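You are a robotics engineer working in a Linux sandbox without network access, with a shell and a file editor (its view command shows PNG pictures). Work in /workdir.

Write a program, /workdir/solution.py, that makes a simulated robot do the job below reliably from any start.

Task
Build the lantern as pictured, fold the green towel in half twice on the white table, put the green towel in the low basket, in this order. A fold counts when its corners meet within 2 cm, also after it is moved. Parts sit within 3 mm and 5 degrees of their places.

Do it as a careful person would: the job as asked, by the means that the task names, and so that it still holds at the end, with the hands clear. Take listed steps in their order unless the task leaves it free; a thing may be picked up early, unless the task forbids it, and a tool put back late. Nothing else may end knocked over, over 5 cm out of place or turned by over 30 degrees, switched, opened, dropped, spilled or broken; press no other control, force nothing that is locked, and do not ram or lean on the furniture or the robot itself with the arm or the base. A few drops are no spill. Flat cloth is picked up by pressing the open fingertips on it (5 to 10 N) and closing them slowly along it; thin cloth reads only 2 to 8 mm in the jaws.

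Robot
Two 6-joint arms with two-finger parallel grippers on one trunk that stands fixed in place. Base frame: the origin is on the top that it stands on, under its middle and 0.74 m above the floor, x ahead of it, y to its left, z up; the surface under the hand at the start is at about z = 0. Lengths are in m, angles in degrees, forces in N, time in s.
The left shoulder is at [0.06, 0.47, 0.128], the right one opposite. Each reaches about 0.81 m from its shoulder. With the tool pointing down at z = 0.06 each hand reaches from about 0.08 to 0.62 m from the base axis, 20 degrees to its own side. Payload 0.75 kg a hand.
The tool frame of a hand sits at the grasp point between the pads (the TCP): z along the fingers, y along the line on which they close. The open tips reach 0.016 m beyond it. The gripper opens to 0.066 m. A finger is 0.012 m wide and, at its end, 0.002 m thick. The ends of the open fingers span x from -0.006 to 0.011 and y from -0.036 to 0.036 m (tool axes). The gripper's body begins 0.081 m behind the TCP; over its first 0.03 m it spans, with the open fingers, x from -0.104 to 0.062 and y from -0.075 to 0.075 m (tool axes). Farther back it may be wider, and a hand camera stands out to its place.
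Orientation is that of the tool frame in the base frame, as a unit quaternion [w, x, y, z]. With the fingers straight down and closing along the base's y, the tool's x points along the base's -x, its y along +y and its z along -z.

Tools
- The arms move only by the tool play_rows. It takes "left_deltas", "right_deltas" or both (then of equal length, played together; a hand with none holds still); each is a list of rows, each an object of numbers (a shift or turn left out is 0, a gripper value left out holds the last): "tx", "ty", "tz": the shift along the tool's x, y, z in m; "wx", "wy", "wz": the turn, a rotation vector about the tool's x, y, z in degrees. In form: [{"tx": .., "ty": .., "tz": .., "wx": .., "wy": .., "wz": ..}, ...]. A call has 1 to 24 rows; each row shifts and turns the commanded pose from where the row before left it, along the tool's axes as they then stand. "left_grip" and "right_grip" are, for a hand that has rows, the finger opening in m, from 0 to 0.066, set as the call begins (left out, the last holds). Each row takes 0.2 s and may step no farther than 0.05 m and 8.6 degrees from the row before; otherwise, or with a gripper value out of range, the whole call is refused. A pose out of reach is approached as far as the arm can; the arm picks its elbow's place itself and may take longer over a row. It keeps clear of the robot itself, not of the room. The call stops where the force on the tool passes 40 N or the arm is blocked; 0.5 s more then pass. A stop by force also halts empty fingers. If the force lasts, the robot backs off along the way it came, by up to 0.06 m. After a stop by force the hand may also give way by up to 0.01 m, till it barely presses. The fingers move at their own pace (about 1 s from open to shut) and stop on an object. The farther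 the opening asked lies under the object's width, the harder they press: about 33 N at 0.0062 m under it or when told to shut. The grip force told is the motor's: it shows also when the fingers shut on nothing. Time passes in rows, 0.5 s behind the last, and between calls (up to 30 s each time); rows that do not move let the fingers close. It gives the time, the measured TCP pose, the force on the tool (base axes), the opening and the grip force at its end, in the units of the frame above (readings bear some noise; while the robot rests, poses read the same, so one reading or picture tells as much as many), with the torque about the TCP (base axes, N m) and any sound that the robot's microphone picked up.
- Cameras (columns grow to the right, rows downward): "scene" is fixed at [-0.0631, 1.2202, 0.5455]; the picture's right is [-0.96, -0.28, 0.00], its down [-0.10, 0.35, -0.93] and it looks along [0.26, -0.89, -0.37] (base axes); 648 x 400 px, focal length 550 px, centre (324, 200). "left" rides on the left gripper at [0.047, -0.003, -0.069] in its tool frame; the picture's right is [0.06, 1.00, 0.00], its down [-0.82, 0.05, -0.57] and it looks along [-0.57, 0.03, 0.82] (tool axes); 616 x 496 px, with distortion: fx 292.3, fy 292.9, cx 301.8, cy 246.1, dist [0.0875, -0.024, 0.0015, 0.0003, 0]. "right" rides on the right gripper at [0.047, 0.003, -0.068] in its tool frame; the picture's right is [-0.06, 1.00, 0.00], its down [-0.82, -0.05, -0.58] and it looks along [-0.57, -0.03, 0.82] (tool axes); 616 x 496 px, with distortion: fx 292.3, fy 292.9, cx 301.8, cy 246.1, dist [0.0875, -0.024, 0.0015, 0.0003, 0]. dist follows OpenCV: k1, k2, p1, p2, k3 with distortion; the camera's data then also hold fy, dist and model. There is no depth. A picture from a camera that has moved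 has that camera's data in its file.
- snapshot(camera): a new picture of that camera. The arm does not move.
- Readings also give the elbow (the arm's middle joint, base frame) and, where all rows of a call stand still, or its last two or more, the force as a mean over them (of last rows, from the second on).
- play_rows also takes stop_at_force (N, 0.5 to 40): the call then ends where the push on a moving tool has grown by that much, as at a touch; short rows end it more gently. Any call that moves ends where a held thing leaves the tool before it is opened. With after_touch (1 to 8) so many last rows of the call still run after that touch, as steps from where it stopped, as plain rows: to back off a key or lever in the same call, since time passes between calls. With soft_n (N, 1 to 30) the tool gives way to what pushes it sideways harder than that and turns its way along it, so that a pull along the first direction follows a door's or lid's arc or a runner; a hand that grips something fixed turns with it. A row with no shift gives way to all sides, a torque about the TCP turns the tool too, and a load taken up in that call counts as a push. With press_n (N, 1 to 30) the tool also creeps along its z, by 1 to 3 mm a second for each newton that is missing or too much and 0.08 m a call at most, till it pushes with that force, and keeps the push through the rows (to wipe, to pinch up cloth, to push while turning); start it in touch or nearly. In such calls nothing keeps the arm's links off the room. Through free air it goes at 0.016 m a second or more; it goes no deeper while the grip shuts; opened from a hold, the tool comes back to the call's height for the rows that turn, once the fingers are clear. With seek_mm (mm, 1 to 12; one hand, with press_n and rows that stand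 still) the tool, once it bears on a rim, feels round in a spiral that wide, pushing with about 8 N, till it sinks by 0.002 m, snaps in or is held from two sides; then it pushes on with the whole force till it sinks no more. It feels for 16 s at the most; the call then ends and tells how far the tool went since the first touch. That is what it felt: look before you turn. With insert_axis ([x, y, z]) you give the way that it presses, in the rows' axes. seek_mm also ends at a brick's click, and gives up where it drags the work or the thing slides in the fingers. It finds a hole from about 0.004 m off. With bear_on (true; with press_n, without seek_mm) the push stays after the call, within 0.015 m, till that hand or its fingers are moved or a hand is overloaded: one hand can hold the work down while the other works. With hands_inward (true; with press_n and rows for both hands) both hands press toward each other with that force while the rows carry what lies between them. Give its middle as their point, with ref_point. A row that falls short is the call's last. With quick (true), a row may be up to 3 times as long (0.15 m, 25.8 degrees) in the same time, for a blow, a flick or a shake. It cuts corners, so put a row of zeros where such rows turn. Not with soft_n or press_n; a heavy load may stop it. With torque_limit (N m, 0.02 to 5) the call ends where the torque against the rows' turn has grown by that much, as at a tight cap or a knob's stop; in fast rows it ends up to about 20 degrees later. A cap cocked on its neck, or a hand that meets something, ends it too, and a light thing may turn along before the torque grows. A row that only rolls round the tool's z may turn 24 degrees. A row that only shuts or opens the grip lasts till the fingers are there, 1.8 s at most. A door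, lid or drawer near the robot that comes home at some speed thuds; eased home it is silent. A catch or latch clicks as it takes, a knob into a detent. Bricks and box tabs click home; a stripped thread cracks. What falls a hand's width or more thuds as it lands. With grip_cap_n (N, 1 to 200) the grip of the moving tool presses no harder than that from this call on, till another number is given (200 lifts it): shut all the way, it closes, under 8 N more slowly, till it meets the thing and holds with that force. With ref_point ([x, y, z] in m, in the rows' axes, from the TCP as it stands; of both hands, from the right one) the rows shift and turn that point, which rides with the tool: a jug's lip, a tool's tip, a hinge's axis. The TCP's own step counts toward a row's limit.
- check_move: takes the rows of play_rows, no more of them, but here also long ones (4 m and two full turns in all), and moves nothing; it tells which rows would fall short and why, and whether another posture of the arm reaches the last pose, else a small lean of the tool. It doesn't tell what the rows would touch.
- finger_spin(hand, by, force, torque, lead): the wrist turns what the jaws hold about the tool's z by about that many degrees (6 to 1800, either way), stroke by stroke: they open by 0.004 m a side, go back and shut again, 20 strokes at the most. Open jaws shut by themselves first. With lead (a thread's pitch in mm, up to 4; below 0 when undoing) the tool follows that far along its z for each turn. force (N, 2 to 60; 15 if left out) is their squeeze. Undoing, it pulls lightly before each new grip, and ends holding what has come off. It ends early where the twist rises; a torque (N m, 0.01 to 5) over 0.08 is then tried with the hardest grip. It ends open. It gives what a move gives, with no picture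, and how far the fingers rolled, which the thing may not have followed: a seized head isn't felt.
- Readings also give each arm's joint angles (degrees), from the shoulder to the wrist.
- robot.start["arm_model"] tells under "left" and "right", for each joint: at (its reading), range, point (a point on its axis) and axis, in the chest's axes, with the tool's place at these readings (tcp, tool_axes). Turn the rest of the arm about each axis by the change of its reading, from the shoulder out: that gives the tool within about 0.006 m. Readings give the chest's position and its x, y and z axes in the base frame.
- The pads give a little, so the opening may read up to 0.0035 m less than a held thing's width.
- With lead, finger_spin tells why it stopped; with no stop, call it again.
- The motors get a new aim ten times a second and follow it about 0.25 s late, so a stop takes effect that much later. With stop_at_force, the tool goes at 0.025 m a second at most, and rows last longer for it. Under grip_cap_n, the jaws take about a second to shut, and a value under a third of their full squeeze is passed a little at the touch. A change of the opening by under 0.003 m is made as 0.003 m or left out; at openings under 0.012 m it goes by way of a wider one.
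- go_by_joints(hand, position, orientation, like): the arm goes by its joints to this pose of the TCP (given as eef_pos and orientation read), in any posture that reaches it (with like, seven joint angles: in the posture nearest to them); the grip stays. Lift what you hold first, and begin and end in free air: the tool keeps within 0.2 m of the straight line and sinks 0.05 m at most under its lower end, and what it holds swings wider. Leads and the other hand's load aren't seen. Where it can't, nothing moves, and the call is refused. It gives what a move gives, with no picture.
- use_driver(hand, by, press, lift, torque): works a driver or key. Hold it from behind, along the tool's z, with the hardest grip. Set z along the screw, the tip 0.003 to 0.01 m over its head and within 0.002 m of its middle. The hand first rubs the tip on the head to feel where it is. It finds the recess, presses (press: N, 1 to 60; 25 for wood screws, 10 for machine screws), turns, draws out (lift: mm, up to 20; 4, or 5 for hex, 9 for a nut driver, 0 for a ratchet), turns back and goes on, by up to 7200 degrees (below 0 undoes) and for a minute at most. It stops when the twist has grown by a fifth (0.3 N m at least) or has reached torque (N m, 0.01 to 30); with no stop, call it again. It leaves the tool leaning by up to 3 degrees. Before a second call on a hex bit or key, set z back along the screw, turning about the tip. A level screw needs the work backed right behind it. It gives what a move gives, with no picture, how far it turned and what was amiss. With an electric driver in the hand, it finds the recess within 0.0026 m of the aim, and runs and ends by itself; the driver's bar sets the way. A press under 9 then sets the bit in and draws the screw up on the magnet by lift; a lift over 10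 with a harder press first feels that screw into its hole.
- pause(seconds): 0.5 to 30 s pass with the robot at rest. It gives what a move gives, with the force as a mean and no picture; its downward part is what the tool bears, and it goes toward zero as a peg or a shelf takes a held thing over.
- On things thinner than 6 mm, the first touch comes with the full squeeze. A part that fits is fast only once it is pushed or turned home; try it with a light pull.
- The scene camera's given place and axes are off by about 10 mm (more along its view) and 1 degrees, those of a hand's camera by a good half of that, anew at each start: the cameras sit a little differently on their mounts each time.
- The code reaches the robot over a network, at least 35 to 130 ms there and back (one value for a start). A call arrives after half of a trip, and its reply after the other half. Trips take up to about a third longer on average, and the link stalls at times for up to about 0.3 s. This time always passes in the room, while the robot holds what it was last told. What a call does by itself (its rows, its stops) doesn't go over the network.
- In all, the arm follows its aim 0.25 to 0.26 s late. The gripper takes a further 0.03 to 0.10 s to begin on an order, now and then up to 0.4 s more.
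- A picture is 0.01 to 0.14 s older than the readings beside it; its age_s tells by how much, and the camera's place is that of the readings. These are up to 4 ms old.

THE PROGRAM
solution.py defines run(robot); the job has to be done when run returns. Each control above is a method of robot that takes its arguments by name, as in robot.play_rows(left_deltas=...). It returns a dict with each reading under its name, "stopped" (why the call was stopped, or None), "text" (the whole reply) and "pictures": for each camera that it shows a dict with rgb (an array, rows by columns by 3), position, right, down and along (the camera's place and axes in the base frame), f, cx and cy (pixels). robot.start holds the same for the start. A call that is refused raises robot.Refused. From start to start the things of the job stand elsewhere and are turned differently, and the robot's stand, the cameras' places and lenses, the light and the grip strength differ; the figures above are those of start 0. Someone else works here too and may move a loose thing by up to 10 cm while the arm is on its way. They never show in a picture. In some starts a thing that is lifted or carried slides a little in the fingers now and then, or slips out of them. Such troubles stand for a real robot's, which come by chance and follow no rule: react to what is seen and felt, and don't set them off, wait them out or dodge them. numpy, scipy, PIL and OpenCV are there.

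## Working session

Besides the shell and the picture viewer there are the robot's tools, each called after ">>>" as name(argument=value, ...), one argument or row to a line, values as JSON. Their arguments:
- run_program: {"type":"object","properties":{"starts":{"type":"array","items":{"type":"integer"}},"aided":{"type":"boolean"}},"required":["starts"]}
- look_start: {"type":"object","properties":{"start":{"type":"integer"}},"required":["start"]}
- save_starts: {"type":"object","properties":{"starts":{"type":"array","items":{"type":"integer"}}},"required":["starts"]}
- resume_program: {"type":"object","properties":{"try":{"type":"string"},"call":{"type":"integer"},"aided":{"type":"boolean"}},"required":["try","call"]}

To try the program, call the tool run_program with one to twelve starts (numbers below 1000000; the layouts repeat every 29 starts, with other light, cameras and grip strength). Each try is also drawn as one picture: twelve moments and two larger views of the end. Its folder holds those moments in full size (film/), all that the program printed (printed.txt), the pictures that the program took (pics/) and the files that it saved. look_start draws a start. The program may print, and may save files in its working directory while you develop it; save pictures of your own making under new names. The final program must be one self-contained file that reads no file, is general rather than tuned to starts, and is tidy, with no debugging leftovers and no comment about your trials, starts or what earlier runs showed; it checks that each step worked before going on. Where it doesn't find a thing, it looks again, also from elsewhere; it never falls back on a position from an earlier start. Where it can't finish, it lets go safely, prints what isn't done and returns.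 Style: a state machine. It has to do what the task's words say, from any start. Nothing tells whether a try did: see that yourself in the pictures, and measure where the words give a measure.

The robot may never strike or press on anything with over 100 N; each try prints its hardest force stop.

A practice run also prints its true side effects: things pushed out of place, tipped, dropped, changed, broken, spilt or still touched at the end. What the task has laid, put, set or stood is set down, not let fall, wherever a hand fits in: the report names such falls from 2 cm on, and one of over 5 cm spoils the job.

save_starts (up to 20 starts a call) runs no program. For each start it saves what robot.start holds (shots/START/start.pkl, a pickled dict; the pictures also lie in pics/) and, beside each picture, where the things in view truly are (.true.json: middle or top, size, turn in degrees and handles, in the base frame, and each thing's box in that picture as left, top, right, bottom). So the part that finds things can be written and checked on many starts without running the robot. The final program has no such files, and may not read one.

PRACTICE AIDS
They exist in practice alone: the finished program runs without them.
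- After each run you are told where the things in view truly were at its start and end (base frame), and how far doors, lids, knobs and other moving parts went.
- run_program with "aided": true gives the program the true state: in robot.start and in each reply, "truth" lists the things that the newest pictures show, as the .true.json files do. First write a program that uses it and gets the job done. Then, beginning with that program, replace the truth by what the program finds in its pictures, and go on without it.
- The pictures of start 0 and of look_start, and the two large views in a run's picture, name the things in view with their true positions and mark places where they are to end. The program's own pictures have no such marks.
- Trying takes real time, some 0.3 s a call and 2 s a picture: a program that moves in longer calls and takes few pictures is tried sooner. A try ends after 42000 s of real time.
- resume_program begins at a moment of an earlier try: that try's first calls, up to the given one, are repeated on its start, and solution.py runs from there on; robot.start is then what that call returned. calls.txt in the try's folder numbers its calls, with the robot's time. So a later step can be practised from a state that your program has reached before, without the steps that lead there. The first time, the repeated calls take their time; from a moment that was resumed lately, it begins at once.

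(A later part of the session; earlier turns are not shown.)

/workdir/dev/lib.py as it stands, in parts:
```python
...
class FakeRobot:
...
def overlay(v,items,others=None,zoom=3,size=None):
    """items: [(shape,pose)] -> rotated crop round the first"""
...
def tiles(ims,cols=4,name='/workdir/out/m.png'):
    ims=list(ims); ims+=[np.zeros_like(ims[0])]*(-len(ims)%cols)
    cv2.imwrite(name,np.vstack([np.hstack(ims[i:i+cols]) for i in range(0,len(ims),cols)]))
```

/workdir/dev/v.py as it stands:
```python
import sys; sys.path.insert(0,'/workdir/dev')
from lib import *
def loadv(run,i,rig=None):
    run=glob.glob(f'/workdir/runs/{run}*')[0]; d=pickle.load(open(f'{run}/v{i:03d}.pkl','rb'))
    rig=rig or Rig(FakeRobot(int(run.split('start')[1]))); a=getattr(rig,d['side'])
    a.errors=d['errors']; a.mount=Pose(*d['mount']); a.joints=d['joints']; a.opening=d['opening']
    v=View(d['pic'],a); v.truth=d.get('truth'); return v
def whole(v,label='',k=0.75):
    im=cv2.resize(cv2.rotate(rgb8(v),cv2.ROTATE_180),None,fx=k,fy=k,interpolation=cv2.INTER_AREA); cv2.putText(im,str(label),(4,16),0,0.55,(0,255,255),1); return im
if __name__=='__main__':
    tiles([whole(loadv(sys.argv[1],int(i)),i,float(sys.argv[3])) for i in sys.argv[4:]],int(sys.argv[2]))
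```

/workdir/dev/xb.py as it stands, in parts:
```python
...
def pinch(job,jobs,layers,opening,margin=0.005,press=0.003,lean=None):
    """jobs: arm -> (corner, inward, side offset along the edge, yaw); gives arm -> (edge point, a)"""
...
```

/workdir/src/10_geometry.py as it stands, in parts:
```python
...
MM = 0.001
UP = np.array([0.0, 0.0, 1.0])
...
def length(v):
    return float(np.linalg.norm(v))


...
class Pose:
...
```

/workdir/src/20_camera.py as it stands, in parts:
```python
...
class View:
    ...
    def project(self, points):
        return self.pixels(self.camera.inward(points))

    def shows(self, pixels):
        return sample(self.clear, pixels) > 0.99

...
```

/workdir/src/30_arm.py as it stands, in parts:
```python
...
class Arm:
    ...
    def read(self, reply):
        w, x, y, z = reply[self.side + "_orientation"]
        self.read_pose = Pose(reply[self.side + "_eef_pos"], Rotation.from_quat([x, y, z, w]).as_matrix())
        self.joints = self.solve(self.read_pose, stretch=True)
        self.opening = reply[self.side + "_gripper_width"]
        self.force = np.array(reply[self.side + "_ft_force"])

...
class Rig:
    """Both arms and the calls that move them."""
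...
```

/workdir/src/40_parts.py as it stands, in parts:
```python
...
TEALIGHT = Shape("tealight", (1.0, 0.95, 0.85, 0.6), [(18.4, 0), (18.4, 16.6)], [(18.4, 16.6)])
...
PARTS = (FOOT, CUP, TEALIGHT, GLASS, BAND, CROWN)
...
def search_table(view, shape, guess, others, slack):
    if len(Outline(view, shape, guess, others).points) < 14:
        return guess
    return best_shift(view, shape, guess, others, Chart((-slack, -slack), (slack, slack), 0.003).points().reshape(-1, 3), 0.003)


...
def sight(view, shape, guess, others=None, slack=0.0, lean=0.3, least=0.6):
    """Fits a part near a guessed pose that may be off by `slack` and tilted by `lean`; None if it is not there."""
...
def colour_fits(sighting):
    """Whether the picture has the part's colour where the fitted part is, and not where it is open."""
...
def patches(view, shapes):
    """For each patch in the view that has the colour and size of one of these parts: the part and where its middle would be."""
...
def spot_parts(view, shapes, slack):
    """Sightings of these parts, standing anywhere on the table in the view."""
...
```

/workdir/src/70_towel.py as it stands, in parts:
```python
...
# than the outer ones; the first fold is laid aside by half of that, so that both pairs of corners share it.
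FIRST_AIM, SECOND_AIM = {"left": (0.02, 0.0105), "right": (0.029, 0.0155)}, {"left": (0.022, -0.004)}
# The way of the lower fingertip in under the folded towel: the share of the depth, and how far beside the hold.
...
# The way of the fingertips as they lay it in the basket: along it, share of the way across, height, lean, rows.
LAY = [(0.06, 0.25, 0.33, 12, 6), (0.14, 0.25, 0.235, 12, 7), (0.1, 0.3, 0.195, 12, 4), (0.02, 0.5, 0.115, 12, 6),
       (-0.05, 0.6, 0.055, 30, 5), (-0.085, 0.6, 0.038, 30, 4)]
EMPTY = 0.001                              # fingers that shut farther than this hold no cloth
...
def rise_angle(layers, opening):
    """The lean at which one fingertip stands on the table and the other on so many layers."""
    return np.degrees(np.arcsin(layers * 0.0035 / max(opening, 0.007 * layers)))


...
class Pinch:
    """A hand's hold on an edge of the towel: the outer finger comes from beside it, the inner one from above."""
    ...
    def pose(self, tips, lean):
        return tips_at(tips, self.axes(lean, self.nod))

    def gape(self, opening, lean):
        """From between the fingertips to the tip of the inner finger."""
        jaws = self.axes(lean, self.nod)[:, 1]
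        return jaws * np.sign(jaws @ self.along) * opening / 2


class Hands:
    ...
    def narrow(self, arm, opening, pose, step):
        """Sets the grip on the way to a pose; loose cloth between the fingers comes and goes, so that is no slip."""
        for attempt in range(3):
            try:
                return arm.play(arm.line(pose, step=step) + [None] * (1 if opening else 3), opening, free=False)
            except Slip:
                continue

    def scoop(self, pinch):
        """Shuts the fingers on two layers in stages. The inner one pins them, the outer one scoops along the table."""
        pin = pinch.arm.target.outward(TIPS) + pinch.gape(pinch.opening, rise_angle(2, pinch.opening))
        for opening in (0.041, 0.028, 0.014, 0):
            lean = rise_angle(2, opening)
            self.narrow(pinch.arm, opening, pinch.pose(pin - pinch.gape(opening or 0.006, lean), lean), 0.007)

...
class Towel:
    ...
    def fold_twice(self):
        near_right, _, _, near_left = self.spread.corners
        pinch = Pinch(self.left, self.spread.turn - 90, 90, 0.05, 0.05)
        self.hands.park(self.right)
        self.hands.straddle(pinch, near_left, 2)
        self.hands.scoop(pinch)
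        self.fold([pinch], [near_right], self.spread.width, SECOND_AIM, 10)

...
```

```bash
cd /workdir && python3 - <<'E'
p='src/70_towel.py'; s=open(p).read()
s=s.replace('''LAY = [(0.06, 0.25, 0.33, 12, 6), (0.14, 0.25, 0.235, 12, 7), (0.1, 0.3, 0.195, 12, 4), (0.02, 0.5, 0.115, 12, 6),
''','''# The hand leans as the towel lands just as it did when it took it, so that the upper half keeps its length.
LAY = [(0.04, 0.25, 0.315, 30, 6), (0.115, 0.25, 0.222, 42, 7), (0.08, 0.3, 0.183, 42, 4), (0.008, 0.5, 0.107, 42, 6),
''')
s=s.replace('''{"left": (0.02, 0.0105), "right": (0.029, 0.0155)}''','''{"left": (0.02, 0.0125), "right": (0.029, 0.0175)}''')
s=s.replace('''    return np.degrees(np.arcsin(layers * 0.0035 / max(opening, 0.007 * layers)))''','''    return np.degrees(np.arcsin(min(0.5, (0.0035, 0.0055)[layers - 1] / max(opening, MM))))''')
s=s.replace('''        for opening in (0.041, 0.028, 0.014, 0):
            lean = rise_angle(2, opening)
            self.narrow(pinch.arm, opening, pinch.pose(pin - pinch.gape(opening or 0.006, lean), lean), 0.007)''','''        for opening, lift in ((0.037, 0), (0.026, 0), (0.014, 0), (0, 0.002)):
            lean = rise_angle(2, opening)
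            self.narrow(pinch.arm, opening, pinch.pose(pin + UP * lift - pinch.gape(opening or 0.006, lean), lean), 0.007)''')
s=s.replace("Pinch(self.left, self.spread.turn - 90, 90, 0.05, 0.05)","Pinch(self.left, self.spread.turn - 90, 90, 0.05, 0.043, 0.049)")
open(p,'w').write(s)
E
grep -v corner runs/120_start248/notes.txt | sed -n '/== find_basket/,$p' | cut -c1-210 | head -30; grep -v corner runs/120_start241/notes.txt | sed -n '/== pick_part/,$p' | cut -c1-150 | sed -n '14,75p' | tr '\n' ';'
```

```text
== find_basket call 175 real 275
# 54
basket [ 368. -459.    0.] 3.0 [ 0.  61.  68.8 89.7]
# 55
# 56
basket [ 368. -459.    0.] 3.0 [71.4 73.6 89.4 95.5]
== look_at_towel call 182 real 286
# 57
# 58
# 59
# 60
spread 0 1074.7 [ 370.9 -105.7] 5.7 [ 244.1 -346.3] [ 540.3 -313.9] [491.9 134.3] [207.2 103.2]
== open_flap call 192 real 298
way left 0.0 180 0 12
# 61
take left touch 4.7 shut [0.7 0.9 0.4] lean 12.0 w 3.9
room 112.5
carried [-2.7  0.1 -3.4] 3.7
TRUTH 293,-270,3 330,-83,8 433,62,4 211,34,8 | rel -140,-332 -103,-145 -222,-28 | out 164,69,14 293,-270,3 412,-162,3 401,106,4 top 46 open 0.57
== look_at_towel call 213 real 383
# 62
# 63
# 64
spread 1 761.8 [312.7 -35.5] 10.5 [ 238.4 -239.5] [ 426.5 -155.6] [421.  146.9] [164.9 106.3]
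== check_fold call 222 real 396
# 65
== let_go call 225 real 400
TRUTH 293,-270,3 330,-83,8 433,62,4 211,34,8 | rel -140,-332 -103,-145 -222,-28 | out 164,69,14 293,-270,3 412,-162,3 401,106,4 top 46 open 0.57
== look_at_towel call 226 real 401
# 66
held [ 2.4 -0.1 23.8] [-0.3  0.2] [1.00 0.78] 43.7;foot [284.9 453.2  -0.4] [0.98 0.58];peck [ 0.3  0.1 -3.5] [-2.2  0.2  6. ];down [ 0.6  0.1 -0.2] [-4.8  0.6 17.9] 43.7;== check_part call 94 real 158;# 33;foot [285.4 452.9  -0.8] [1.00 1.00];after [ 0.6  0.1 -0.8] 1.2 [1.00 0.71];== pick_part call 95 real 159;# 34;pick tealight -81.7 0 [ 90.8 291.   -1.6] [1.00 1.00];# 35;# 36;# 37;# 38;# 39;# 40;# 41;# 42;# 43;# 44;# 45;# 46;# 47;# 48;# 49;# 50;# 51;# 52;# 53;# 54;# 55;TROUBLE the tealight is not in sight;== put_back call 140 real 219;== check_part call 143 real 222;# 56;# 57;foot [285.7 452.9  -0.8] [1.00 1.00];after [ 0.6  2.3 -3.1] 2.4 [0.69 0.68];# 58;foot [286.  453.3  -0.7] [1.00 1.00];after [-6.5 -4.8 12.4] 10.0 [0.89 0.88];# 59;foot [286.1 452.3  -0.5] [1.00 1.00];after [-2.9 -5.3 -4.5] 18.8 [0.77 0.61];TROUBLE the tealight does not sit in its place;== put_back call 150 real 230;== pick_part call 153 real 233;# 60;# 61;# 62;# 63;# 64;# 65;# 66;# 67;# 68;# 69;# 70;# 71;# 72;# 73;
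```

```bash
cd /workdir && cat src/50_lantern.py
```

```text
# ---------------------------------------------------------------- building the lantern

SEAT = {FOOT: 0.0, CUP: 0.024, TEALIGHT: 0.0287, GLASS: 0.024, BAND: 0.024, CROWN: 0.088}    # above the table
MOUTH = {FOOT: 0.0, CUP: 0.030, TEALIGHT: 0.038, GLASS: 0.030, BAND: 0.094, CROWN: 0.094}   # where it enters
# Where the fingertips take each part: how far ahead of them its axis is, their height on it and its width there.
# The band is wider than the jaws open, so it is taken by a chord.
GRIP = {FOOT: (0.0, 0.025, 0.055), CUP: (0.0, 0.008, 0.045), TEALIGHT: (0.0, 0.010, 0.038),
        GLASS: (0.0, 0.050, 0.062), BAND: (0.019, 0.003, 0.065), CROWN: (0.0, 0.008, 0.064)}
BAND_SQUEEZE = 0.0626                                      # a harder grip would shoot it out of the jaws
CLEAR_HEIGHT = 0.135

# Looks over the left arm's side of the table: bearing, reach, height, yaw from the bearing, lean.
SURVEY = [(-35, 0.33, 0.23, 0, 15), (-65, 0.33, 0.23, 0, 10), (-75, 0.17, 0.22, -15, -3), (-35, 0.16, 0.22, 0, -3),
          (5, 0.17, 0.22, 10, -3), (0, 0.33, 0.23, 0, 15), (-5, 0.36, 0.21, -75, 10), (-25, 0.44, 0.20, -110, 5),
          (-55, 0.42, 0.20, 80, 10), (-65, 0.30, 0.19, 60, 20)]
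SURVEY_AGAIN = [(-45, 0.42, 0.2, 20, 10), (-20, 0.42, 0.2, 0, 10), (5, 0.42, 0.2, 10, 10), (25, 0.28, 0.22, 0, 5),
                (-15, 0.25, 0.2, 30, 0), (-55, 0.24, 0.2, -30, 0), (-70, 0.38, 0.2, -50, 5), (-80, 0.26, 0.2, -45, 5),
                (-40, 0.30, 0.2, 150, 0), (-60, 0.44, 0.2, 0, 5)]


def hand_hull(opening):
    """Points on the outside of the hand, tool frame."""
    half = opening / 2 / MM
    fingers = [(x + (x - 2.5) * share * 1.3, side * (half + 3 + 19 * share), 16 - 44 * share)
               for x in (-6, 2.5, 11) for side in (1, -1) for share in (0, 0.25, 0.5, 1, 1.5)]
    body = [(x, y, -81) for x in (-35, 0, 35) for y in (-75, -40, 0, 40, 75)]
    ends = [(x, y, z) for x, z in ((-104, -81), (-70, -81), (45, -52), (66, -62)) for y in (-25, 0, 25)]
    return np.array(fingers + body + ends) * MM


def clearance(points, posts):
    """Least distance of points from upright posts (x, y, radius, height)."""
    aside = np.linalg.norm(points[:, None, :2] - posts[:, :2], axis=2) - posts[:, 2]
    above = points[:, 2:] - posts[:, 3]
    return np.where((aside > 0) & (above > 0), np.hypot(aside, above), np.maximum(aside, above)).min()


def is_lying(part):
    return part.tilt() > 45


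class Lantern:
    """The left arm's work: it finds the parts and fits them together one by one."""

    def __init__(self, rig):
        self.rig, self.arm = rig, rig.left
        self.places = {}                   # where each loose part, and the foot, stands
        self.fitted = []                   # parts that sit on the foot
        self.views, self.ground = [], None
        self.held = None                   # pose of the part in the hand, tool frame
        self.taken_at = None               # the hand's pose when it took that part
        self.width, self.lean, self.tries = 0.0, 0.0, 0
        self.tilt = np.eye(3)              # of the part in turn, if it lies askew or on its side
        self.stood_at = None               # where that part last stood upright on the table
        self.foot_lost = self.part_lost = False

    def stack(self, foot=None):
        foot = self.places[FOOT] if foot is None else foot
        return {shape: Pose(foot + UP * SEAT[shape]) for shape in [FOOT] + self.fitted}

    def standing(self, but=None):
        things = {**{shape: Pose(place) for shape, place in self.places.items()}, **self.stack()}
        return {shape: pose for shape, pose in things.items() if shape is not but}

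    def look_around(self, stations):
        views = []
        for bearing, reach, height, yaw, lean in stations:
            place = at_height(self.arm.shoulder + direction(bearing) * reach, height)
            self.arm.travel(Pose(place, hand_axes(bearing + yaw, lean)), CLEAR_HEIGHT, OPEN)
            views.append(self.arm.look())
        return views

    def sightings_in(self, views, slack):
        for view in views:
            view.place()
        found = [sight(view, shape, Pose(place), self.standing(but=shape), slack, least=0.72)
                 for view in views for shape, place in self.places.items()]
        return [s for s in found if s and s.extent > 0.4 and colour_fits(s)]

    def survey(self):
        """Finds all parts and calibrates the left arm on them."""
        views = self.look_around(SURVEY)
        self.arm.get_to_know_camera(views)
        for slack, stations in ((0.06, []), (0.015, []), (0.015, SURVEY_AGAIN)):
            views += self.look_around(stations)
            for view in views:
                view.place()
            sightings = agreed([s for view in views for s in spot_parts(view, PARTS, slack)], 1.2 * slack)
            if len(sightings) < 6:
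                raise Trouble("hardly any of the lantern's parts are in sight")
            self.places = calibrate([self.arm], sightings, {})
            if slack < 0.05 and len(self.places) == len(PARTS):
                self.views = views
                return
        raise Trouble("some of the lantern's parts are not in sight")

    def calibrate_other_arm(self, arm):
        """The right arm looks at the same parts, so that both arms agree on where things are."""
        nearest = sorted(self.places.values(), key=lambda place: place[1])
        views = []
        for i, (bearing, reach, height, twist) in enumerate([(55, 0.33, 0.25, 0), (70, 0.45, 0.17, -35), (62, 0.56, 0.24, 35),
                                                             (50, 0.52, 0.27, -30), (72, 0.55, 0.16, 30), (65, 0.42, 0.30, 0),
                                                             (72, 0.37, 0.17, 30)]):
            place = at_height(arm.shoulder + direction(bearing) * reach, height)
            pose = arm.viewpoint(place, nearest[i % 3], twist)
            if arm.reaches(pose):
                arm.go(pose, OPEN)
                views.append(arm.look())
        arm.get_to_know_camera(views)
        for view in views:
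            view.place()
        sightings = [s for view in views for s in spot_parts(view, PARTS, 0.08)]
        sightings = [s for s in sightings if length(s.pose.p - self.places[s.shape]) < 0.11]
        if len(sightings) < 3:
            raise Trouble("the right hand does not see the lantern's parts")
        calibrate([arm], sightings, self.places)
        sightings = self.sightings_in(self.views + views, 0.01)
        self.places.update(calibrate([self.arm, arm], sightings, {}))
        for view in self.views:
            view.place()
        self.ground = Ground(self.views, self.places, self.arm.shoulder)

    def gripping(self, shape, part, yaw, lean):
        """The hand's pose when it holds a part that has this pose; yaw and lean count as if the part stood upright."""
        ahead, height, _ = GRIP[shape]
        height += 0.004 * np.sin(np.radians(abs(lean)))
        return part.shifted(-UP * 0.007 * is_lying(part)) * tips_at(UP * height - direction(yaw) * ahead, hand_axes(yaw, lean))

    def opening_for(self, shape):
        return min(OPEN, GRIP[shape][2] + 0.012)

    def rated_ways(self, shape, part, yaws, leans, headroom=0.06):
        """The yaws and leans at which the hand can take a part that has this pose, rated by their ease and the room round it."""
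        posts = [(*pose.p[:2], other.radius, pose.p[2] + other.height) for other, pose in self.standing(but=shape).items()
                 if length((pose.p - part.p)[:2]) > 0.015]
        base = self.arm.shoulder[:2]
        posts = np.array(posts + [(*base, 0.11, 0.012), (*base, 0.06, 0.2), (0, 0, 0.05, 0.5)])
        hull, bearing = hand_hull(self.opening_for(shape)), self.arm.bearing(part.p)
        ways = []
        for lean in leans:
            for yaw in yaws:
                pose = self.gripping(shape, part, yaw, lean)
                joints = [self.arm.joints_for(p, margin=5) for p in (pose, pose.shifted(UP * headroom))]
                if all(q is not None and q[2] > 36 for q in joints):
                    points = pose.outward(hull)
                    room = min(clearance(points, posts), 0.02) + min(self.ground.chart.lookup(self.ground.room, points).min(), 0.01)
                    awkward = 0.7 * abs(lean + 10) if shape is BAND else (0.5 if lean < 0 else 0.2) * abs(lean)
                    ways.append((room / MM - awkward - 0.04 * abs(wrapped(yaw - bearing)), yaw, lean))
        return ways

    def best_way(self, shape, part, leans, headroom=0.06):
        widest = 160 if shape is BAND else 130
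        yaws = self.arm.bearing(part.p) + np.arange(-widest, widest, 10) + 3.7 * self.tries % 10
        ways = self.rated_ways(shape, part, yaws, leans, headroom)
        if not ways:
            raise Trouble(f"the {shape.name} is out of reach")
        return max(ways)[1:]

    def way_to_lying(self, shape, part):
        """The end of a lying part that is to be its foot, and the yaw and lean that let the hand stand it up."""
        ways = []
        for end in (part, Pose(part.outward(UP * shape.height), tipped(-part.R[:, 2]))):
            for side, lean in np.ndindex(2, 4):
                yaw, lean = heading(end.R[:, 2]) + 180 * side, (40 + 5 * lean) * (1 - 2 * side)
                if self.rated_ways(shape, Pose(self.stood_at), self.arm.bearing(self.stood_at) + np.arange(-120, 121, 20), [lean]):
                    remote = length(end.p - self.stood_at) / 0.008         # a thing topples away from where it stood
                    ways += [(merit - remote, *way, end) for merit, *way in self.rated_ways(shape, end, [yaw], [lean])]
        if not ways:
            raise Trouble(f"the {shape.name} lies out of reach")
        return max(ways, key=lambda way: way[0])[1:]

    def find_foot(self, view, slack, in_hand=None):
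        """Sights the foot under the parts that sit on it; a large slack searches the table round about."""
        def others(foot):
            things = {**self.standing(), **self.stack(foot), **(in_hand or {})}
            return {shape: pose for shape, pose in things.items() if shape is not FOOT}

        place = self.places[FOOT]
        if slack > 0.02:
            place = search_table(view, FOOT, Pose(place), others(place), slack).p
        found = sight(view, FOOT, Pose(place), others(place), min(slack, 0.012), least=0.75)
        if found and found.extent > 0.2 and abs(found.pose.p[2]) < 0.006:
            self.places[FOOT], self.foot_lost = found.pose.p, False
            note("foot", found.pose.p / MM, found)
            return True
        return False

    def find_loose(self, view, shape):
        """Searches the table round the part's last place, away from the other parts."""
        others = self.standing(but=shape)
        found = sight(view, shape, search_table(view, shape, Pose(self.places[shape]), {}, 0.12), others, 0.006, least=0.55)
        if not found or found.extent < 0.5 or abs(found.pose.p[2]) > 0.006 or not colour_fits(found):
            return False
        if any(length((found.pose.p - pose.p)[:2]) < 0.8 * (shape.radius + other.radius) for other, pose in others.items()):
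            return False
        self.places[shape] = at_height(found.pose.p, 0)
        return True

    def look_for(self, shape):
        """Looks for a part that is not where it was: from near by, then from all over."""
        arm, was = self.arm, self.places[shape]
        stations = sorted(SURVEY + SURVEY_AGAIN, key=lambda s: length(
            (arm.shoulder + direction(s[0]) * s[1] + direction(s[0] + s[3]) * 0.08 - was)[:2]))
        self.tilt, self.part_lost = np.eye(3), False
        for station in stations:
            view, = self.look_around([station])
            found = [s for s in spot_parts(view, PARTS, 0.012) if s.shape is shape]
            if found:
                self.places[shape] = at_height(found[0].pose.p, 0)
            if self.find_foot(view, 0.12) if shape is FOOT else found or self.find_loose(view, shape):
                return
            lying = shape is GLASS and spot_lying(view, shape)
            if lying:
                self.places[shape], self.tilt = lying.p, lying.R
                note("lying", lying.p / MM, heading(lying.R[:, 2]))
                return
        self.part_lost = True
        raise Trouble(f"the {shape.name} is not in sight")

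    def carry(self, shape, goal):
        """Takes the held part to a pose: round the other things rather than over them, and no higher than it takes."""
        arm, things, hull = self.arm, self.standing(but=shape), hand_hull(self.arm.opening)
        start, end = (at_height((pose * self.held).p, 0) for pose in (arm.target, goal))
        ways = []
        for aside in (0.0, 0.04, -0.04, 0.08, -0.08, 0.12, -0.12):
            bend = np.cross(UP, unit(end - start)) * aside
            way = np.vstack([np.linspace(start, (start + end) / 2 + bend, 10), np.linspace((start + end) / 2 + bend, end, 10)])
            gaps = {other: np.linalg.norm(way[:, :2] - pose.p[:2], axis=1).min() for other, pose in things.items()}
            height = max([0.02] + [things[other].p[2] + other.height for other in things if gaps[other] < 0.17]) + 0.022 + GRIP[shape][1]
            free = min([0.01] + [gaps[other] - other.radius - shape.radius for other in self.places if other not in (shape, FOOT)])
            poses = [arm.target.toward(goal, share).shifted(bend * (1 - abs(2 * share - 1))) for share in (0.25, 0.5, 0.75)]
            room = min(0.025, *(self.ground.chart.lookup(self.ground.room, pose.outward(hull)).min() for pose in poses))
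            middle = arm.above(poses[1], height)
            if not aside or arm.reaches(middle):
                ways.append((free + room - 0.15 * abs(aside), height, [middle] if aside else []))
        _, height, stops = max(ways, key=lambda way: way[0])
        for pose in stops + [goal]:
            arm.travel(pose, height)

    def site(self):
        """Where to build: a spot with room round it, in easy reach and well away from the towel."""
        spots = self.ground.chart.points().reshape(-1, 3)
        reach = np.linalg.norm(spots[:, :2] - self.arm.shoulder[:2], axis=1)
        gaps = np.min([np.linalg.norm(spots - place, axis=1) - shape.radius
                       for shape, place in self.places.items() if shape is not FOOT], axis=0) - FOOT.radius
        room = self.ground.room.ravel()
        merit = (2 * np.minimum(gaps, 0.045) + np.minimum(spots[:, 1] - self.ground.towel_side, 0.29) + np.minimum(room, 0.12)
                 - 0.3 * np.maximum(np.abs(reach - 0.32) - 0.05, 0))
        staying = np.linalg.norm(spots - self.places[FOOT], axis=1) < 0.005
        usable = (gaps > 0.015) & (room > 0.07) & (self.ground.bare_room.ravel() > 0.03) & (0.2 < reach) & (reach < 0.45)
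        return spots[np.where(staying, merit + 0.015, np.where(usable, merit, -1)).argmax()]

    def pick(self, shape):
        arm, part = self.arm, Pose(self.places[shape], self.tilt)
        level, askew = part.p[2] if part.p[2] > 0.01 else 0.0, part.tilt() > 1
        self.tries += 1
        if is_lying(part):
            yaw, self.lean, part = self.way_to_lying(shape, part)
            over = UP * (shape.radius + 0.015)
        else:
            yaw, self.lean = self.best_way(shape, part, range(-20, 36, 5))
            over = part.R[:, 2] * (shape.height - GRIP[shape][1] + 0.004)
        back = -direction(yaw) * (0.005 if shape is BAND else 0.0)       # the band is nudged into the jaws
        lookout = self.gripping(shape, part.shifted(over), yaw, self.lean) * Pose([0.012, 0, -0.045])
        arm.travel(lookout, CLEAR_HEIGHT, self.opening_for(shape))
        for slack in (0.012, 0.003):
            found = sight(arm.look(), shape, part, self.standing(but=shape), slack, lean=4 if askew else 0.3, least=0.55)
            if not found:
                self.look_for(shape)
                raise Trouble(f"the {shape.name} has been moved")
            ray = found.pose.p - found.view.camera.p
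            place = found.pose.p + ray * (np.clip(found.pose.p[2], level - 0.002, level + 0.004) - found.pose.p[2]) / ray[2]
            part = Pose(place, tipped(found.pose.R[:, 2] * [1, 1, not is_lying(part)]) if askew else part.R)
            hover = self.gripping(shape, part.shifted(over + back), yaw, self.lean)
            note("pick", shape.name, yaw, self.lean, place / MM, found)
            for attempt in range(6):
                miss = (hover.outward(TIPS) - arm.tips) @ about_z(yaw)
                if length(miss) < 0.002 and abs(miss[1]) < max(0.0005, (self.opening_for(shape) - GRIP[shape][2]) / 5):
                    break
                arm.play(arm.ease_down(hover, 0.005))
                if slack > 0.01:
                    break
        self.places[shape], self.tilt = place, part.R
        self.stood_at = self.stood_at if level else place
        grip = self.gripping(shape, part, yaw, self.lean)
        arm.move(grip.shifted(back), grip.shifted(-1.4 * back), step=0.003, free=False)
        for attempt in range(3):
            high = arm.tips[2] - grip.outward(TIPS)[2]
            if abs(high) < 0.001:
                break
            if high > 0.005:
                raise Trouble(f"a finger has come down on the {shape.name}")
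            arm.move(arm.target.shifted(-UP * high), step=0.001, free=False)
        if shape is BAND:
            place = self.places[BAND] = at_height(arm.tips + direction(yaw) * GRIP[BAND][0], place[2])
        arm.hold_still(5, grip=BAND_SQUEEZE if shape is BAND else 0)
        self.held, self.taken_at, self.width = arm.pose.inverse() * Pose(place, part.R), arm.target, arm.opening
        note("gripped", arm.opening / MM, (arm.pose.p - arm.target.p) / MM, arm.force)
        if abs(arm.opening - GRIP[shape][2]) > (0.0008 if shape is BAND else 0.005):
            raise Trouble(f"the fingers have missed the {shape.name}")
        arm.move(arm.target.shifted(unit(over) * 0.04), step=0.01)
        self.measure_held(shape, arm.look(), 0.005, 4 if askew else 1.5)

    def is_holding(self):
        least = BAND_SQUEEZE + 0.0006 if self.width > BAND_SQUEEZE + 0.0015 else max(0.03, self.width - 0.003)
        return self.held is not None and least < self.arm.opening < self.width + 0.002

    def measure_held(self, shape, view, slack=0.004, lean=1.5):
        found = sight(view, shape, view.tool * self.held, self.standing(but=shape), slack, lean, least=0.5)
        if not found or not self.is_holding():
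            raise Trouble(f"the {shape.name} is not held as it should be")
        self.held = view.tool.inverse() * found.pose
        note("held", self.held.p / MM, found.pose.R[:2, 2] * 57.3, found, self.arm.opening / MM)

    def measure_seat(self, shape, view, slack):
        """The lantern's axis at table level, from the outlines of the foot and the glass; None if neither shows."""
        in_hand = {shape: view.tool * self.held}
        seen = self.find_foot(view, slack, in_hand)
        found = [self.places[FOOT]] if seen else []
        foot, things = self.places[FOOT], {**self.standing(), **in_hand}
        glass = GLASS in self.fitted and sight(view, GLASS, things.pop(GLASS), things, least=0.6)
        if glass and glass.extent > 0.2:
            ray = glass.pose.outward(UP * GLASS.height) - view.camera.p
            rim = view.camera.p + ray * (foot[2] + SEAT[GLASS] + GLASS.height - view.camera.p[2]) / ray[2]
            note("glass", rim / MM, glass)
            if length((rim - foot)[:2]) < 0.004:
                found.append(at_height(rim, foot[2]))
        return np.mean(found, axis=0) if found else None

    def upright(self, yaw):
        """The hand's axes that have the held part upright."""
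        R = hand_axes(yaw, self.lean)
        return turned(np.degrees(np.cross(R @ self.held.R[:, 2], UP))) @ R

    def holding_at(self, place, R):
        return Pose(place - R @ self.held.p, R)

    def let_go(self, shape):
        arm = self.arm
        start = arm.target.shifted(UP * np.clip(arm.pose.p[2] - arm.target.p[2], 0.0, 0.01))
        if length(start.p - arm.target.p) > 0.001:
            arm.move(start.shifted(-UP * 0.0005), free=False)
        for attempt in range(3):
            arm.hold_still(3, grip=self.opening_for(shape))
            if arm.opening > self.opening_for(shape) - (0.0005 if shape is BAND else 0.003):
                break
            arm.hold_still(2, grip=arm.opening - 0.005)        # the gripper ignores an order that changes too little
        self.held = None
        away = -unit(at_height(start.R[:, 2] - start.R[:, 0], 0))
        if shape is BAND:
            start = start.shifted(away * 0.025 + UP * 0.002)
        arm.move(start, start.shifted(UP * 0.02), start.shifted(UP * 0.05 + away * 0.001 * max(self.lean, 0)), step=0.006)

    def put_back(self, shape):
        """Frees the hand; a part that it still holds goes back where it was taken."""
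        arm = self.arm
        arm.hold_still(1)
        if self.is_holding() and length(arm.target.p - self.taken_at.p) > 0.003:
            self.carry(shape, self.taken_at.shifted(UP * 0.02))
            arm.move(self.taken_at, step=0.004, free=False)
        self.let_go(shape)

    def set_down(self, shape, place):
        arm = self.arm
        R = self.upright(self.best_way(shape, Pose(place), [self.lean])[0])
        self.carry(shape, self.holding_at(place + UP * 0.02, R))
        self.measure_held(shape, arm.look())
        arm.move(self.holding_at(place - UP * 0.003, R), step=0.003, free=False)
        self.places[shape], self.tilt = at_height((arm.pose * self.held).p, 0), np.eye(3)
        self.let_go(shape)

    def lookouts(self, shape, view):
        """Poses near that of the view from which the foot should show beside the held part, the best first."""
        rated = []
        for shift in Chart((-0.12, -0.12), (0.13, 0.13), 0.06).points(0.05).reshape(-1, 3):
            pose = view.tool.shifted(shift)
            if self.arm.reaches(pose) and self.ground.chart.lookup(self.ground.room, pose.p[None]) > 0.08:
                things = {**self.stack(self.places[FOOT] - shift), shape: view.tool * self.held}
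                outline = Outline(view, FOOT, things.pop(FOOT), things)
                shown = view.shows(outline.pixels).sum() if len(outline.pixels) else 0
                rated.append((shown / outline.whole - 1.5 * length(shift), pose))
        return [pose for _, pose in sorted(rated, key=lambda entry: -entry[0])[:4]]

    def carry_to_lantern(self, shape):
        """Brings the held part over the lantern, also if that has been moved; gives the hand's yaw and the axis."""
        arm = self.arm
        top = max(SEAT[other] + other.height for other in self.stack())
        for attempt in range(3):
            foot = self.places[FOOT]
            yaw, _ = self.best_way(shape, Pose(foot + UP * SEAT[shape]), [self.lean], top + 0.03 - SEAT[shape])
            self.carry(shape, self.holding_at(foot + UP * (top + 0.02), self.upright(yaw)))
            view = arm.look()
            self.measure_held(shape, view)
            if self.find_foot(view, 0.012, {shape: view.tool * self.held}):
                return yaw, self.places[FOOT]
            for lookout in self.lookouts(shape, view):
                arm.go(lookout)
                view = arm.look()
                if self.find_foot(view, 0.12, {shape: view.tool * self.held}):
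                    break
            else:
                break
            if length(self.places[FOOT] - foot) < 0.01:
                return yaw, self.places[FOOT]
        self.foot_lost = True
        raise Trouble("the foot is not where it was")

    def fit(self, shape):
        """Pecks at the seat, in a widening search, till the part goes in; then lowers it home."""
        arm = self.arm
        yaw, axis = self.carry_to_lantern(shape)
        hover = max(MOUTH[shape] + 0.004, *(SEAT[other] + other.height for other in self.stack()))
        hover += 0.016 if shape is TEALIGHT else 0.0           # any lower, its outline mingles with the cup's
        nudge = np.zeros(3)

        def height():
            return (arm.pose * self.held).p[2] - axis[2]

        for attempt in range(12):
            R = self.upright(yaw)
            arm.play(arm.ease_down(self.holding_at(axis + nudge + UP * hover, R), 0.005))
            view = arm.look()
            self.measure_held(shape, view)
            nudge = 0.5 * nudge - 0.6 * at_height((arm.pose * self.held).p - axis, 0)
            measured = self.measure_seat(shape, view, 0.003)
            axis = axis if measured is None else measured
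            aim = axis + nudge + direction(137.5 * attempt) * 0.0008 * np.sqrt(max(0, attempt - 1))
            arm.play(arm.ease_down(self.holding_at(aim + UP * (MOUTH[shape] - 0.005), R), 0.010), free=False)
            note("peck", ((arm.pose * self.held).p - axis - UP * MOUTH[shape]) / MM, arm.force)
            if height() > MOUTH[shape] - 0.002:
                continue
            for depth in (0.004, 0.007):
                arm.move(self.holding_at(aim + UP * (SEAT[shape] - depth), R), step=0.003, free=False)
                note("down", ((arm.pose * self.held).p - axis - UP * SEAT[shape]) / MM, arm.force, arm.opening / MM)
                if height() > SEAT[shape] - depth + 0.0015:
                    break
            else:
                self.foot_lost = True
                raise Trouble(f"the {shape.name} meets no seat")
            if not self.is_holding():
                raise Trouble(f"the {shape.name} has slipped")
            if height() < SEAT[shape] + 0.0015:
                self.let_go(shape)
                return
        raise Trouble(f"the {shape.name} does not go in")

    def band_shows(self, view):
        """Whether the lower end of the glass, seen from the side, is covered by something dark."""
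        foot = self.places[FOOT]
        spokes = np.array([direction(heading(view.camera.p - foot) + angle) for angle in range(-50, 51, 5)])
        band, glass = (np.median([sample(view.light, view.project(foot + spokes * radius + UP * (SEAT[BAND] + z)))[:, 0] for z in heights])
                       for radius, heights in ((BAND.radius, (0.012, 0.014)), (GLASS.radius, (0.024, 0.03))))
        note("band", band * 100, glass * 100)
        return band < 0.5 * glass

    def is_seated(self, shape):
        """Looks whether the part sits in its place; one that lies askew on the lantern is noted as loose there."""
        arm = self.arm
        for turn in (None, 0, 50, -50):
            if turn is not None:
                yaw = arm.bearing(self.places[FOOT]) + turn
                back, height = (0.11, 0.09) if shape is BAND else (0.05, 0.15)
                pose = arm.viewpoint(self.places[FOOT] - direction(yaw) * back + UP * height, self.places[FOOT] + UP * SEAT[shape])
                if not arm.reaches(pose, pose.shifted(UP * 0.06)):
                    continue
                arm.travel(pose, CLEAR_HEIGHT)
            elif shape is BAND:
                continue
            view = arm.look()
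            if not self.find_foot(view, 0.006, {shape: Pose(self.places[FOOT] + UP * SEAT[shape])}):
                continue
            if shape is BAND:
                return self.band_shows(view)
            seat = self.places[FOOT] + UP * SEAT[shape]
            askew = (Pose(seat + UP * 0.005 + direction(angle) * 0.003, tipped(UP - direction(angle) * 0.25)) for angle in range(0, 360, 45))
            found = (sight(view, shape, Pose(seat), self.standing(but=shape), 0.004, lean=3, least=0.65)
                     or clearest(sight(view, shape, guess, self.standing(but=shape), 0.004, lean=5, least=0.75) for guess in askew))
            note("after", found and (found.pose.p - seat) / MM, found and found.pose.tilt(), found)
            if found and found.extent > 0.3 and found.pose.p[2] > seat[2] - 0.003 and (shape is GLASS or colour_fits(found)):
                if length((found.pose.p - seat)[:2]) < 0.004 and found.pose.p[2] < seat[2] + 0.0025 and found.pose.tilt() < 4:
                    return True
                if turn is not None:
                    self.places[shape], self.tilt = found.pose.p, tipped(found.pose.R[:, 2])
                    return False
        return False

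    def accept(self, shape):
        self.fitted.append(shape)
        self.tilt = np.eye(3)
        del self.places[shape]
```

```bash
cd /workdir && sed -n '/^def spot_parts/,/^def agreed/p' src/40_parts.py; cat > /tmp/a.py <<'E'
import sys; sys.path.insert(0,'/workdir/dev')
from v import *
ims=[]; P=np.array([0.022,0.305,0.01]); rig=Rig(FakeRobot(241))
for i in range(34,56):
    v=loadv('120_start241',i,rig); px=v.project(P[None]); 
    if v.shows(px)[0]:
        print(i,px,[(s.shape.name,s.pose.p.round(3)) for s in spot_parts(v,PARTS,0.012)]); ims.append(whole(v,i,0.55))
tiles(ims[:6],3)
E
python3 /tmp/a.py
```

```text
def spot_parts(view, shapes, slack):
    """Sightings of these parts, standing anywhere on the table in the view."""
    sightings = []
    for patch in patches(view, shapes):
        found = [sight(view, shape, Pose(at_height(middle, 0)), slack=0.015 + 0.2 * slack, least=0.72) for shape, middle in patch.items()]
        sightings.append(clearest(s for s in found if s and s.extent > 0.45 and abs(s.pose.p[2]) < slack and colour_fits(s)))
    return list(filter(None, sightings))


def spot_lying(view, shape):
    """The pose of a tall part that lies on its side in the view, or None."""
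    found = [sight(view, shape, Pose(at_height(patch[shape], shape.radius) - axis * shape.height / 2, tipped(axis)),
                   slack=0.012, lean=8, least=0.72)
             for patch in patches(view, [shape]) if patch for axis in map(direction, range(0, 180, 15))]
    best = clearest(s for s in found if s and s.extent > 0.6 and abs(s.pose.tilt() - 90) < 8
                    and abs(s.pose.outward(UP * shape.height / 2)[2] - shape.radius) < 0.012 and colour_fits(s))
    return best and Pose(at_height(best.pose.p, shape.radius), tipped(at_height(best.pose.R[:, 2], 0)))


def agreed(sightings, within):
34 [[127.55 115.61]] [('tealight', array([ 0.09,  0.29, -0.  ]))]
35 [[23.34 93.49]] []
36 [[197.69 109.45]] [('crown', array([0.35, 0.22, 0.01])), ('band', array([ 0.28,  0.33, -0.  ]))]
37 [[117.04  17.91]] []
```

View /workdir/out/m.png

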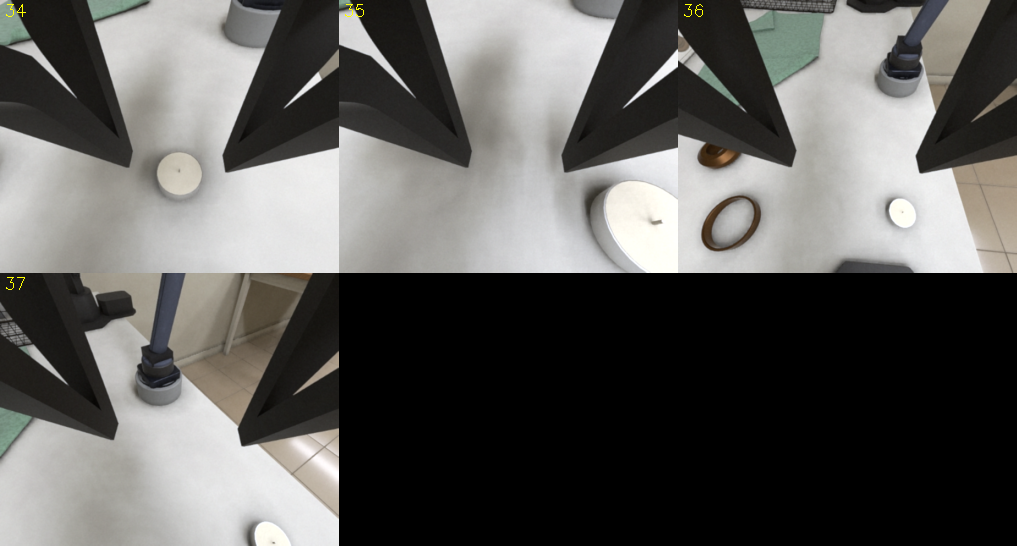

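```bash
cd /workdir && sed -n '/^def sight/,/^def spot_parts/p' src/40_parts.py; cat > /tmp/a.py <<'E'
import sys; sys.path.insert(0,'/workdir/dev')
from v import *
P=np.array([0.022,0.305,0.0]); rig=Rig(FakeRobot(241))
v=loadv('120_start241',36,rig); v.arm.tint=np.median([w.white/w.white[1] for w in [loadv('120_start241',i) for i in range(10)]],axis=0)
print([{k.name:(m*1e3).round() for k,m in p.items()} for p in patches(v,PARTS)])
g=search_table(v,TEALIGHT,Pose([0.0908,0.291,0]),{},0.12); print(g.p*1e3)
for p in (g,Pose(P)):
  for sl in (0.006,0.017):
    s=sight(v,TEALIGHT,p,{},sl,least=0.3); print(s and (s.pose.p*1e3,s.match,s.extent,colour_fits(s)))
tiles([overlay(v,[(TEALIGHT,s.pose)])],1)
E
python3 /tmp/a.py
```

```text
def sight(view, shape, guess, others=None, slack=0.0, lean=0.3, least=0.6):
    """Fits a part near a guessed pose that may be off by `slack` and tilted by `lean`; None if it is not there."""
    others = others or {}
    middle = view.camera.inward(guess.p)
    if middle[2] < 0.5 * length(middle) or len(Outline(view, shape, guess, others).points) < 14:
        return None
    start = pose = search_near(view, shape, guess, others, slack) if slack else guess
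    prior, change = np.array([1 / 6, 1 / 6, 1 / 6, 1 / lean, 1 / lean]), np.zeros(5)

    def placed(change):
        return start * Pose.of(np.r_[change, 0])

    for reach in (6, 4, 2, 2):
        outline = Outline(view, shape, pose, others, close=reach == 2)
        if len(outline.points) < 14:
            return None
        found, contrast = find_steps(view.channels, outline.pixels, outline.normals, outline.mix, reach)
        found -= outline.normals * outline.mix[:, 3:]          # a colour spreads by about a pixel
        shown = view.shows(outline.pixels) & view.shows(found)
        good = shown & (contrast > (0.008 if shape.glossy else 0.04) * outline.strength)

        def gaps(change):
            return ((view.project(placed(change).outward(outline.points)) - found) * outline.normals).sum(1)

        misfit = gaps(change)
        slopes = np.stack([(gaps(change + 0.01 * axis) - misfit) / 0.01 for axis in np.eye(5)], 1)
        step = np.zeros(5)
        for scale in (reach, reach / 2, reach / 3, reach / 4):
            weights = good / (1 + ((misfit + slopes @ step) / scale) ** 2)
            step = -np.linalg.solve(slopes.T * weights @ slopes + np.diag(prior ** 2),
                                    slopes.T @ (weights * misfit) + prior ** 2 * change)
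        change = change + step
        pose = placed(change)
    hits = (good & (np.abs(gaps(change)) < 0.6 + 0.0003 * view.focal[0] / middle[2])).sum()
    if hits < 14 or hits < least * shown.sum():
        return None
    return Sighting(view, shape, pose, hits / shown.sum(), hits / outline.whole)


def is_warm(light):
    return light[..., 0] > 1.6 * light[..., 2] + 0.004


def colour_fits(sighting):
    """Whether the picture has the part's colour where the fitted part is, and not where it is open."""
    view, shape, pose = sighting.view, sighting.shape, sighting.pose
    points = np.array([direction(angle) * share * shape.radius + UP * shape.height * 0.8
                       for share in np.linspace(0.1, 0.95, 12) for angle in range(0, 360, 20)])
    pixels = view.project(pose.outward(points))
    shown = view.shows(pixels)
    solid = np.isfinite(shape.met_at(pose.inward(view.camera.p), points))[shown]
    light = sample(view.light, pixels)[shown]
    if solid.sum() < 12:
        return False
    red, green, blue = np.median(light[solid], axis=0)
    if shape is TEALIGHT:
        return red > 0.2 and 0.55 * red < blue < red and np.std(light[:, 1]) < 0.3 * green
    if shape is GLASS:                     # much of it may only mirror the room
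        return np.mean((light[:, 0] > 0.13) & (light[:, 0] > 2.5 * light[:, 1])) > 0.2
    if np.mean(is_warm(light) == solid) < 0.8:
        return False
    if shape is CUP:
        return green > 0.035 and green > 5 * blue and red < 2.7 * green
    return red < 0.17


def patches(view, shapes):
    """For each patch in the view that has the colour and size of one of these parts: the part and where its middle would be."""
    chart = Chart(view.camera.p - 0.6, view.camera.p + 0.6, 0.003)
    image, valid = view.from_above(chart, 0.015)
    red, blue = image[..., 0], image[..., 2]
    warm = cv2.morphologyEx(np.uint8(is_warm(image) & valid), cv2.MORPH_CLOSE, disc(2))
    bright = blurred(red, 1.5)
    waxy = (blurred(blue, 1.0) < 0.88 * blurred(red, 1.0)) & (blue > 0.65 * red) & (blue > 0.25)
    pale = np.uint8((waxy | (bright > 1.08 * cv2.morphologyEx(bright, cv2.MORPH_OPEN, disc(11)) + 0.03) & (blue > 0.4)) & valid)
    for mask, kinds in ((warm, set(shapes) - {TEALIGHT}), (cv2.erode(pale, disc(3)), set(shapes) & {TEALIGHT})):
        for contour in cv2.findContours(mask, cv2.RETR_EXTERNAL, cv2.CHAIN_APPROX_NONE)[0]:
            (column, row), radius = cv2.minEnclosingCircle(contour)
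            ray = at_height(chart.place([row, column]), 0.015) - view.camera.p
            yield {shape: view.camera.p + ray * (shape.height / 2 - view.camera.p[2]) / ray[2] for shape in kinds
                   if (0.2 if shape is TEALIGHT else 0.6) < radius * chart.step / shape.radius < (3.2 if shape is GLASS else 1.8)}


def clearest(sightings):
    return max(filter(None, sightings), key=lambda s: s.match + 0.2 * s.extent, default=None)


def spot_parts(view, shapes, slack):
[{'foot': array([348., 221.,  15.]), 'cup': array([356., 218.,   7.]), 'band': array([355., 218.,   8.]), 'glass': array([330., 231.,  35.]), 'crown': array([351., 220.,  13.])}, {'foot': array([278., 328.,  15.]), 'cup': array([283., 327.,   7.]), 'band': array([282., 327.,   8.]), 'glass': array([265., 329.,  35.]), 'crown': array([279., 328.,  13.])}, {'foot': array([-76.,  56.,  15.]), 'cup': array([-81.,  47.,   7.]), 'band': array([-81.,  48.,   8.]), 'glass': array([-63.,  77.,  35.]), 'crown': array([-78.,  53.,  13.])}, {'foot': array([-112.,  253.,   15.]), 'glass': array([-96., 260.,  35.])}, {'tealight': array([282., 326.,   8.])}, {'tealight': array([264.,  58.,   8.])}, {}, {'tealight': array([251., 115.,   8.])}, {}, {'tealight': array([221., 339.,   8.])}, {}, {'tealight': array([ 29., 305.,   8.])}, {'tealight': array([-32., 268.,   8.])}, {}, {'tealight': array([-85.,  -6.,   8.])}, {'tealight': array([-88., 338.,   8.])}, {}]
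[ 30.8 306.    0. ]
(array([ 27.87, 304.74,  -9.41]), np.float64(0.7111111111111111), np.float64(0.7111111111111111), np.True_)
(array([ 26.65, 304.11, -13.66]), np.float64(0.7666666666666667), np.float64(0.7666666666666667), np.True_)
(array([ 28.31, 304.86,  -7.94]), np.float64(0.7111111111111111), np.float64(0.7111111111111111), np.True_)
(array([ 26.51, 303.97, -14.36]), np.float64(0.7888888888888889), np.float64(0.7888888888888889), np.True_)
```

```bash
cd /workdir && grep -h "^take" runs/1[01]*/notes.txt runs/120*/notes.txt | sed 's/\[ */[/' | python3 -c "
import sys,re,numpy as np
R=[]
for l in sys.stdin:
    n=[float(x) for x in re.findall(r'-?\d+\.?\d*',l)]; R.append(n+[l.split()[1]=='left'])
R=np.array(R); print(len(R))
for s in (1,0):
    r=R[R[:,-1]==s]; print('touch',np.percentile(r[:,0],[0,5,25,50,75,95,100]),'z',np.sort(r[:,3])[:12])
    for lo,hi in ((-5,1.5),(1.5,2.5),(2.5,3.5),(3.5,4.5),(4.5,9)):
        k=r[(r[:,3]>=lo)&(r[:,3]<hi)]; print(' z',lo,hi,len(k),'miss',(k[:,5]<1).sum(),'w>6',(k[:,5]>6).sum())
"; sed -n '192,212p' runs/120_start248/calls.txt | cut -c1-150
```

```text
137
touch [ 0.8   3.12  4.75 10.   11.3  12.3  12.5 ] z [-5.6 -5.2 -4.2 -3.5 -2.9 -2.8 -2.5 -2.4 -2.3 -1.6 -1.6 -1.5]
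 z -5 1.5 34 miss 16 w>6 0
 z 1.5 2.5 4 miss 4 w>6 0
 z 2.5 3.5 5 miss 2 w>6 0
 z 3.5 4.5 24 miss 12 w>6 1
 z 4.5 9 14 miss 4 w>6 1
touch [ 1.2    2.255  4.125  5.6    7.775 10.7   11.3  ] z [1.  1.4 1.6 2.3 2.4 2.4 2.5 3.  3.4 3.5 3.6 3.7]
 z -5 1.5 2 miss 1 w>6 0
 z 1.5 2.5 4 miss 4 w>6 0
 z 2.5 3.5 3 miss 1 w>6 0
 z 3.5 4.5 18 miss 1 w>6 1
 z 4.5 9 27 miss 3 w>6 0
192 319.8 s snapshot
193 321.1 s play_rows
194 325.9 s play_rows
195 326.0 s snapshot
196 329.3 s play_rows
197 331.5 s play_rows
198 333.7 s play_rows
199 335.1 s play_rows
200 335.9 s play_rows
201 336.7 s play_rows
202 337.6 s play_rows
203 338.4 s play_rows
204 341.2 s play_rows
205 343.4 s play_rows
206 345.6 s play_rows
207 347.9 s play_rows
208 350.1 s play_rows
209 353.2 s play_rows
210 356.4 s play_rows
211 358.7 s play_rows
212 360.3 s play_rows
```

```bash
cd /workdir && grep -E "^take|^way" runs/120*/notes.txt | sed 's/runs.120_start//; s/.notes.txt//; s/  */ /g' | grep left | cut -c1-90
```

```text
240:way left 0.0 180 0 9
240:take left touch 11.1 shut [-1. 2. -2.5] lean 9.0 w 4.2
243:way left 0.0 180 0 12
243:take left touch 9.0 shut [0.2 1.8 2.1] lean 12.0 w 0.0
243:take left touch 9.0 shut [-0.3 2. 0.5] lean 12.0 w 0.0
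243:take left touch 9.0 shut [ 1.4 2. -0.1] lean 12.0 w 0.0
243:way left 0.0 180 0 15
243:take left touch 4.0 shut [ 0.5 -0.2 4.4] lean 15.0 w 5.1
244:way left 0.0 180 0 6
244:take left touch 10.0 shut [0.7 0.1 4.1] lean 6.0 w 0.0
244:take left touch 10.0 shut [0.3 0.5 3.5] lean 6.0 w 0.0
244:take left touch 10.0 shut [ 0.2 0.7 -0.5] lean 6.0 w 0.0
244:way left 0.0 0 0 -3
244:take left touch 0.8 shut [-0. 0.5 3.6] lean 3.0 w 4.0
245:way left 0.0 180 0 15
245:take left touch 10.3 shut [0.7 0. 4.8] lean 15.0 w 0.0
245:take left touch 10.3 shut [0.5 0.8 0.8] lean 15.0 w 4.7
246:way left 0.0 180 0 15
246:take left touch 11.0 shut [-0.2 -0.3 4. ] lean 15.0 w 0.0
246:take left touch 11.0 shut [ 1.3 1.4 -1. ] lean 15.0 w 2.7
247:way left 0.0 180 0 12
247:take left touch 12.5 shut [0.8 0.1 1.7] lean 12.0 w 0.0
247:take left touch 12.5 shut [ 0.5 1.7 -4.2] lean 12.0 w 0.0
247:take left touch 12.5 shut [ 1.1 2. -5.6] lean 12.0 w 2.4
248:way left 0.0 180 0 12
248:take left touch 4.7 shut [0.7 0.9 0.4] lean 12.0 w 3.9
249:way left 0.0 180 0 15
249:take left touch 10.6 shut [ 0. -0.1 2.6] lean 15.0 w 0.0
249:take left touch 10.6 shut [-0.1 1.4 -3.5] lean 15.0 w 3.0
250:way left 0.0 0 0 0
250:take left touch 4.5 shut [0.2 0.7 4.5] lean 0.0 w 4.6
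252:way left 0.0 180 0 15
252:take left touch 8.9 shut [1.5 0.8 3.9] lean 15.0 w 3.6
258:way left 0.0 180 0 0
258:take left touch 2.8 shut [ 0.7 -0.2 5. ] lean 0.0 w 5.0
```

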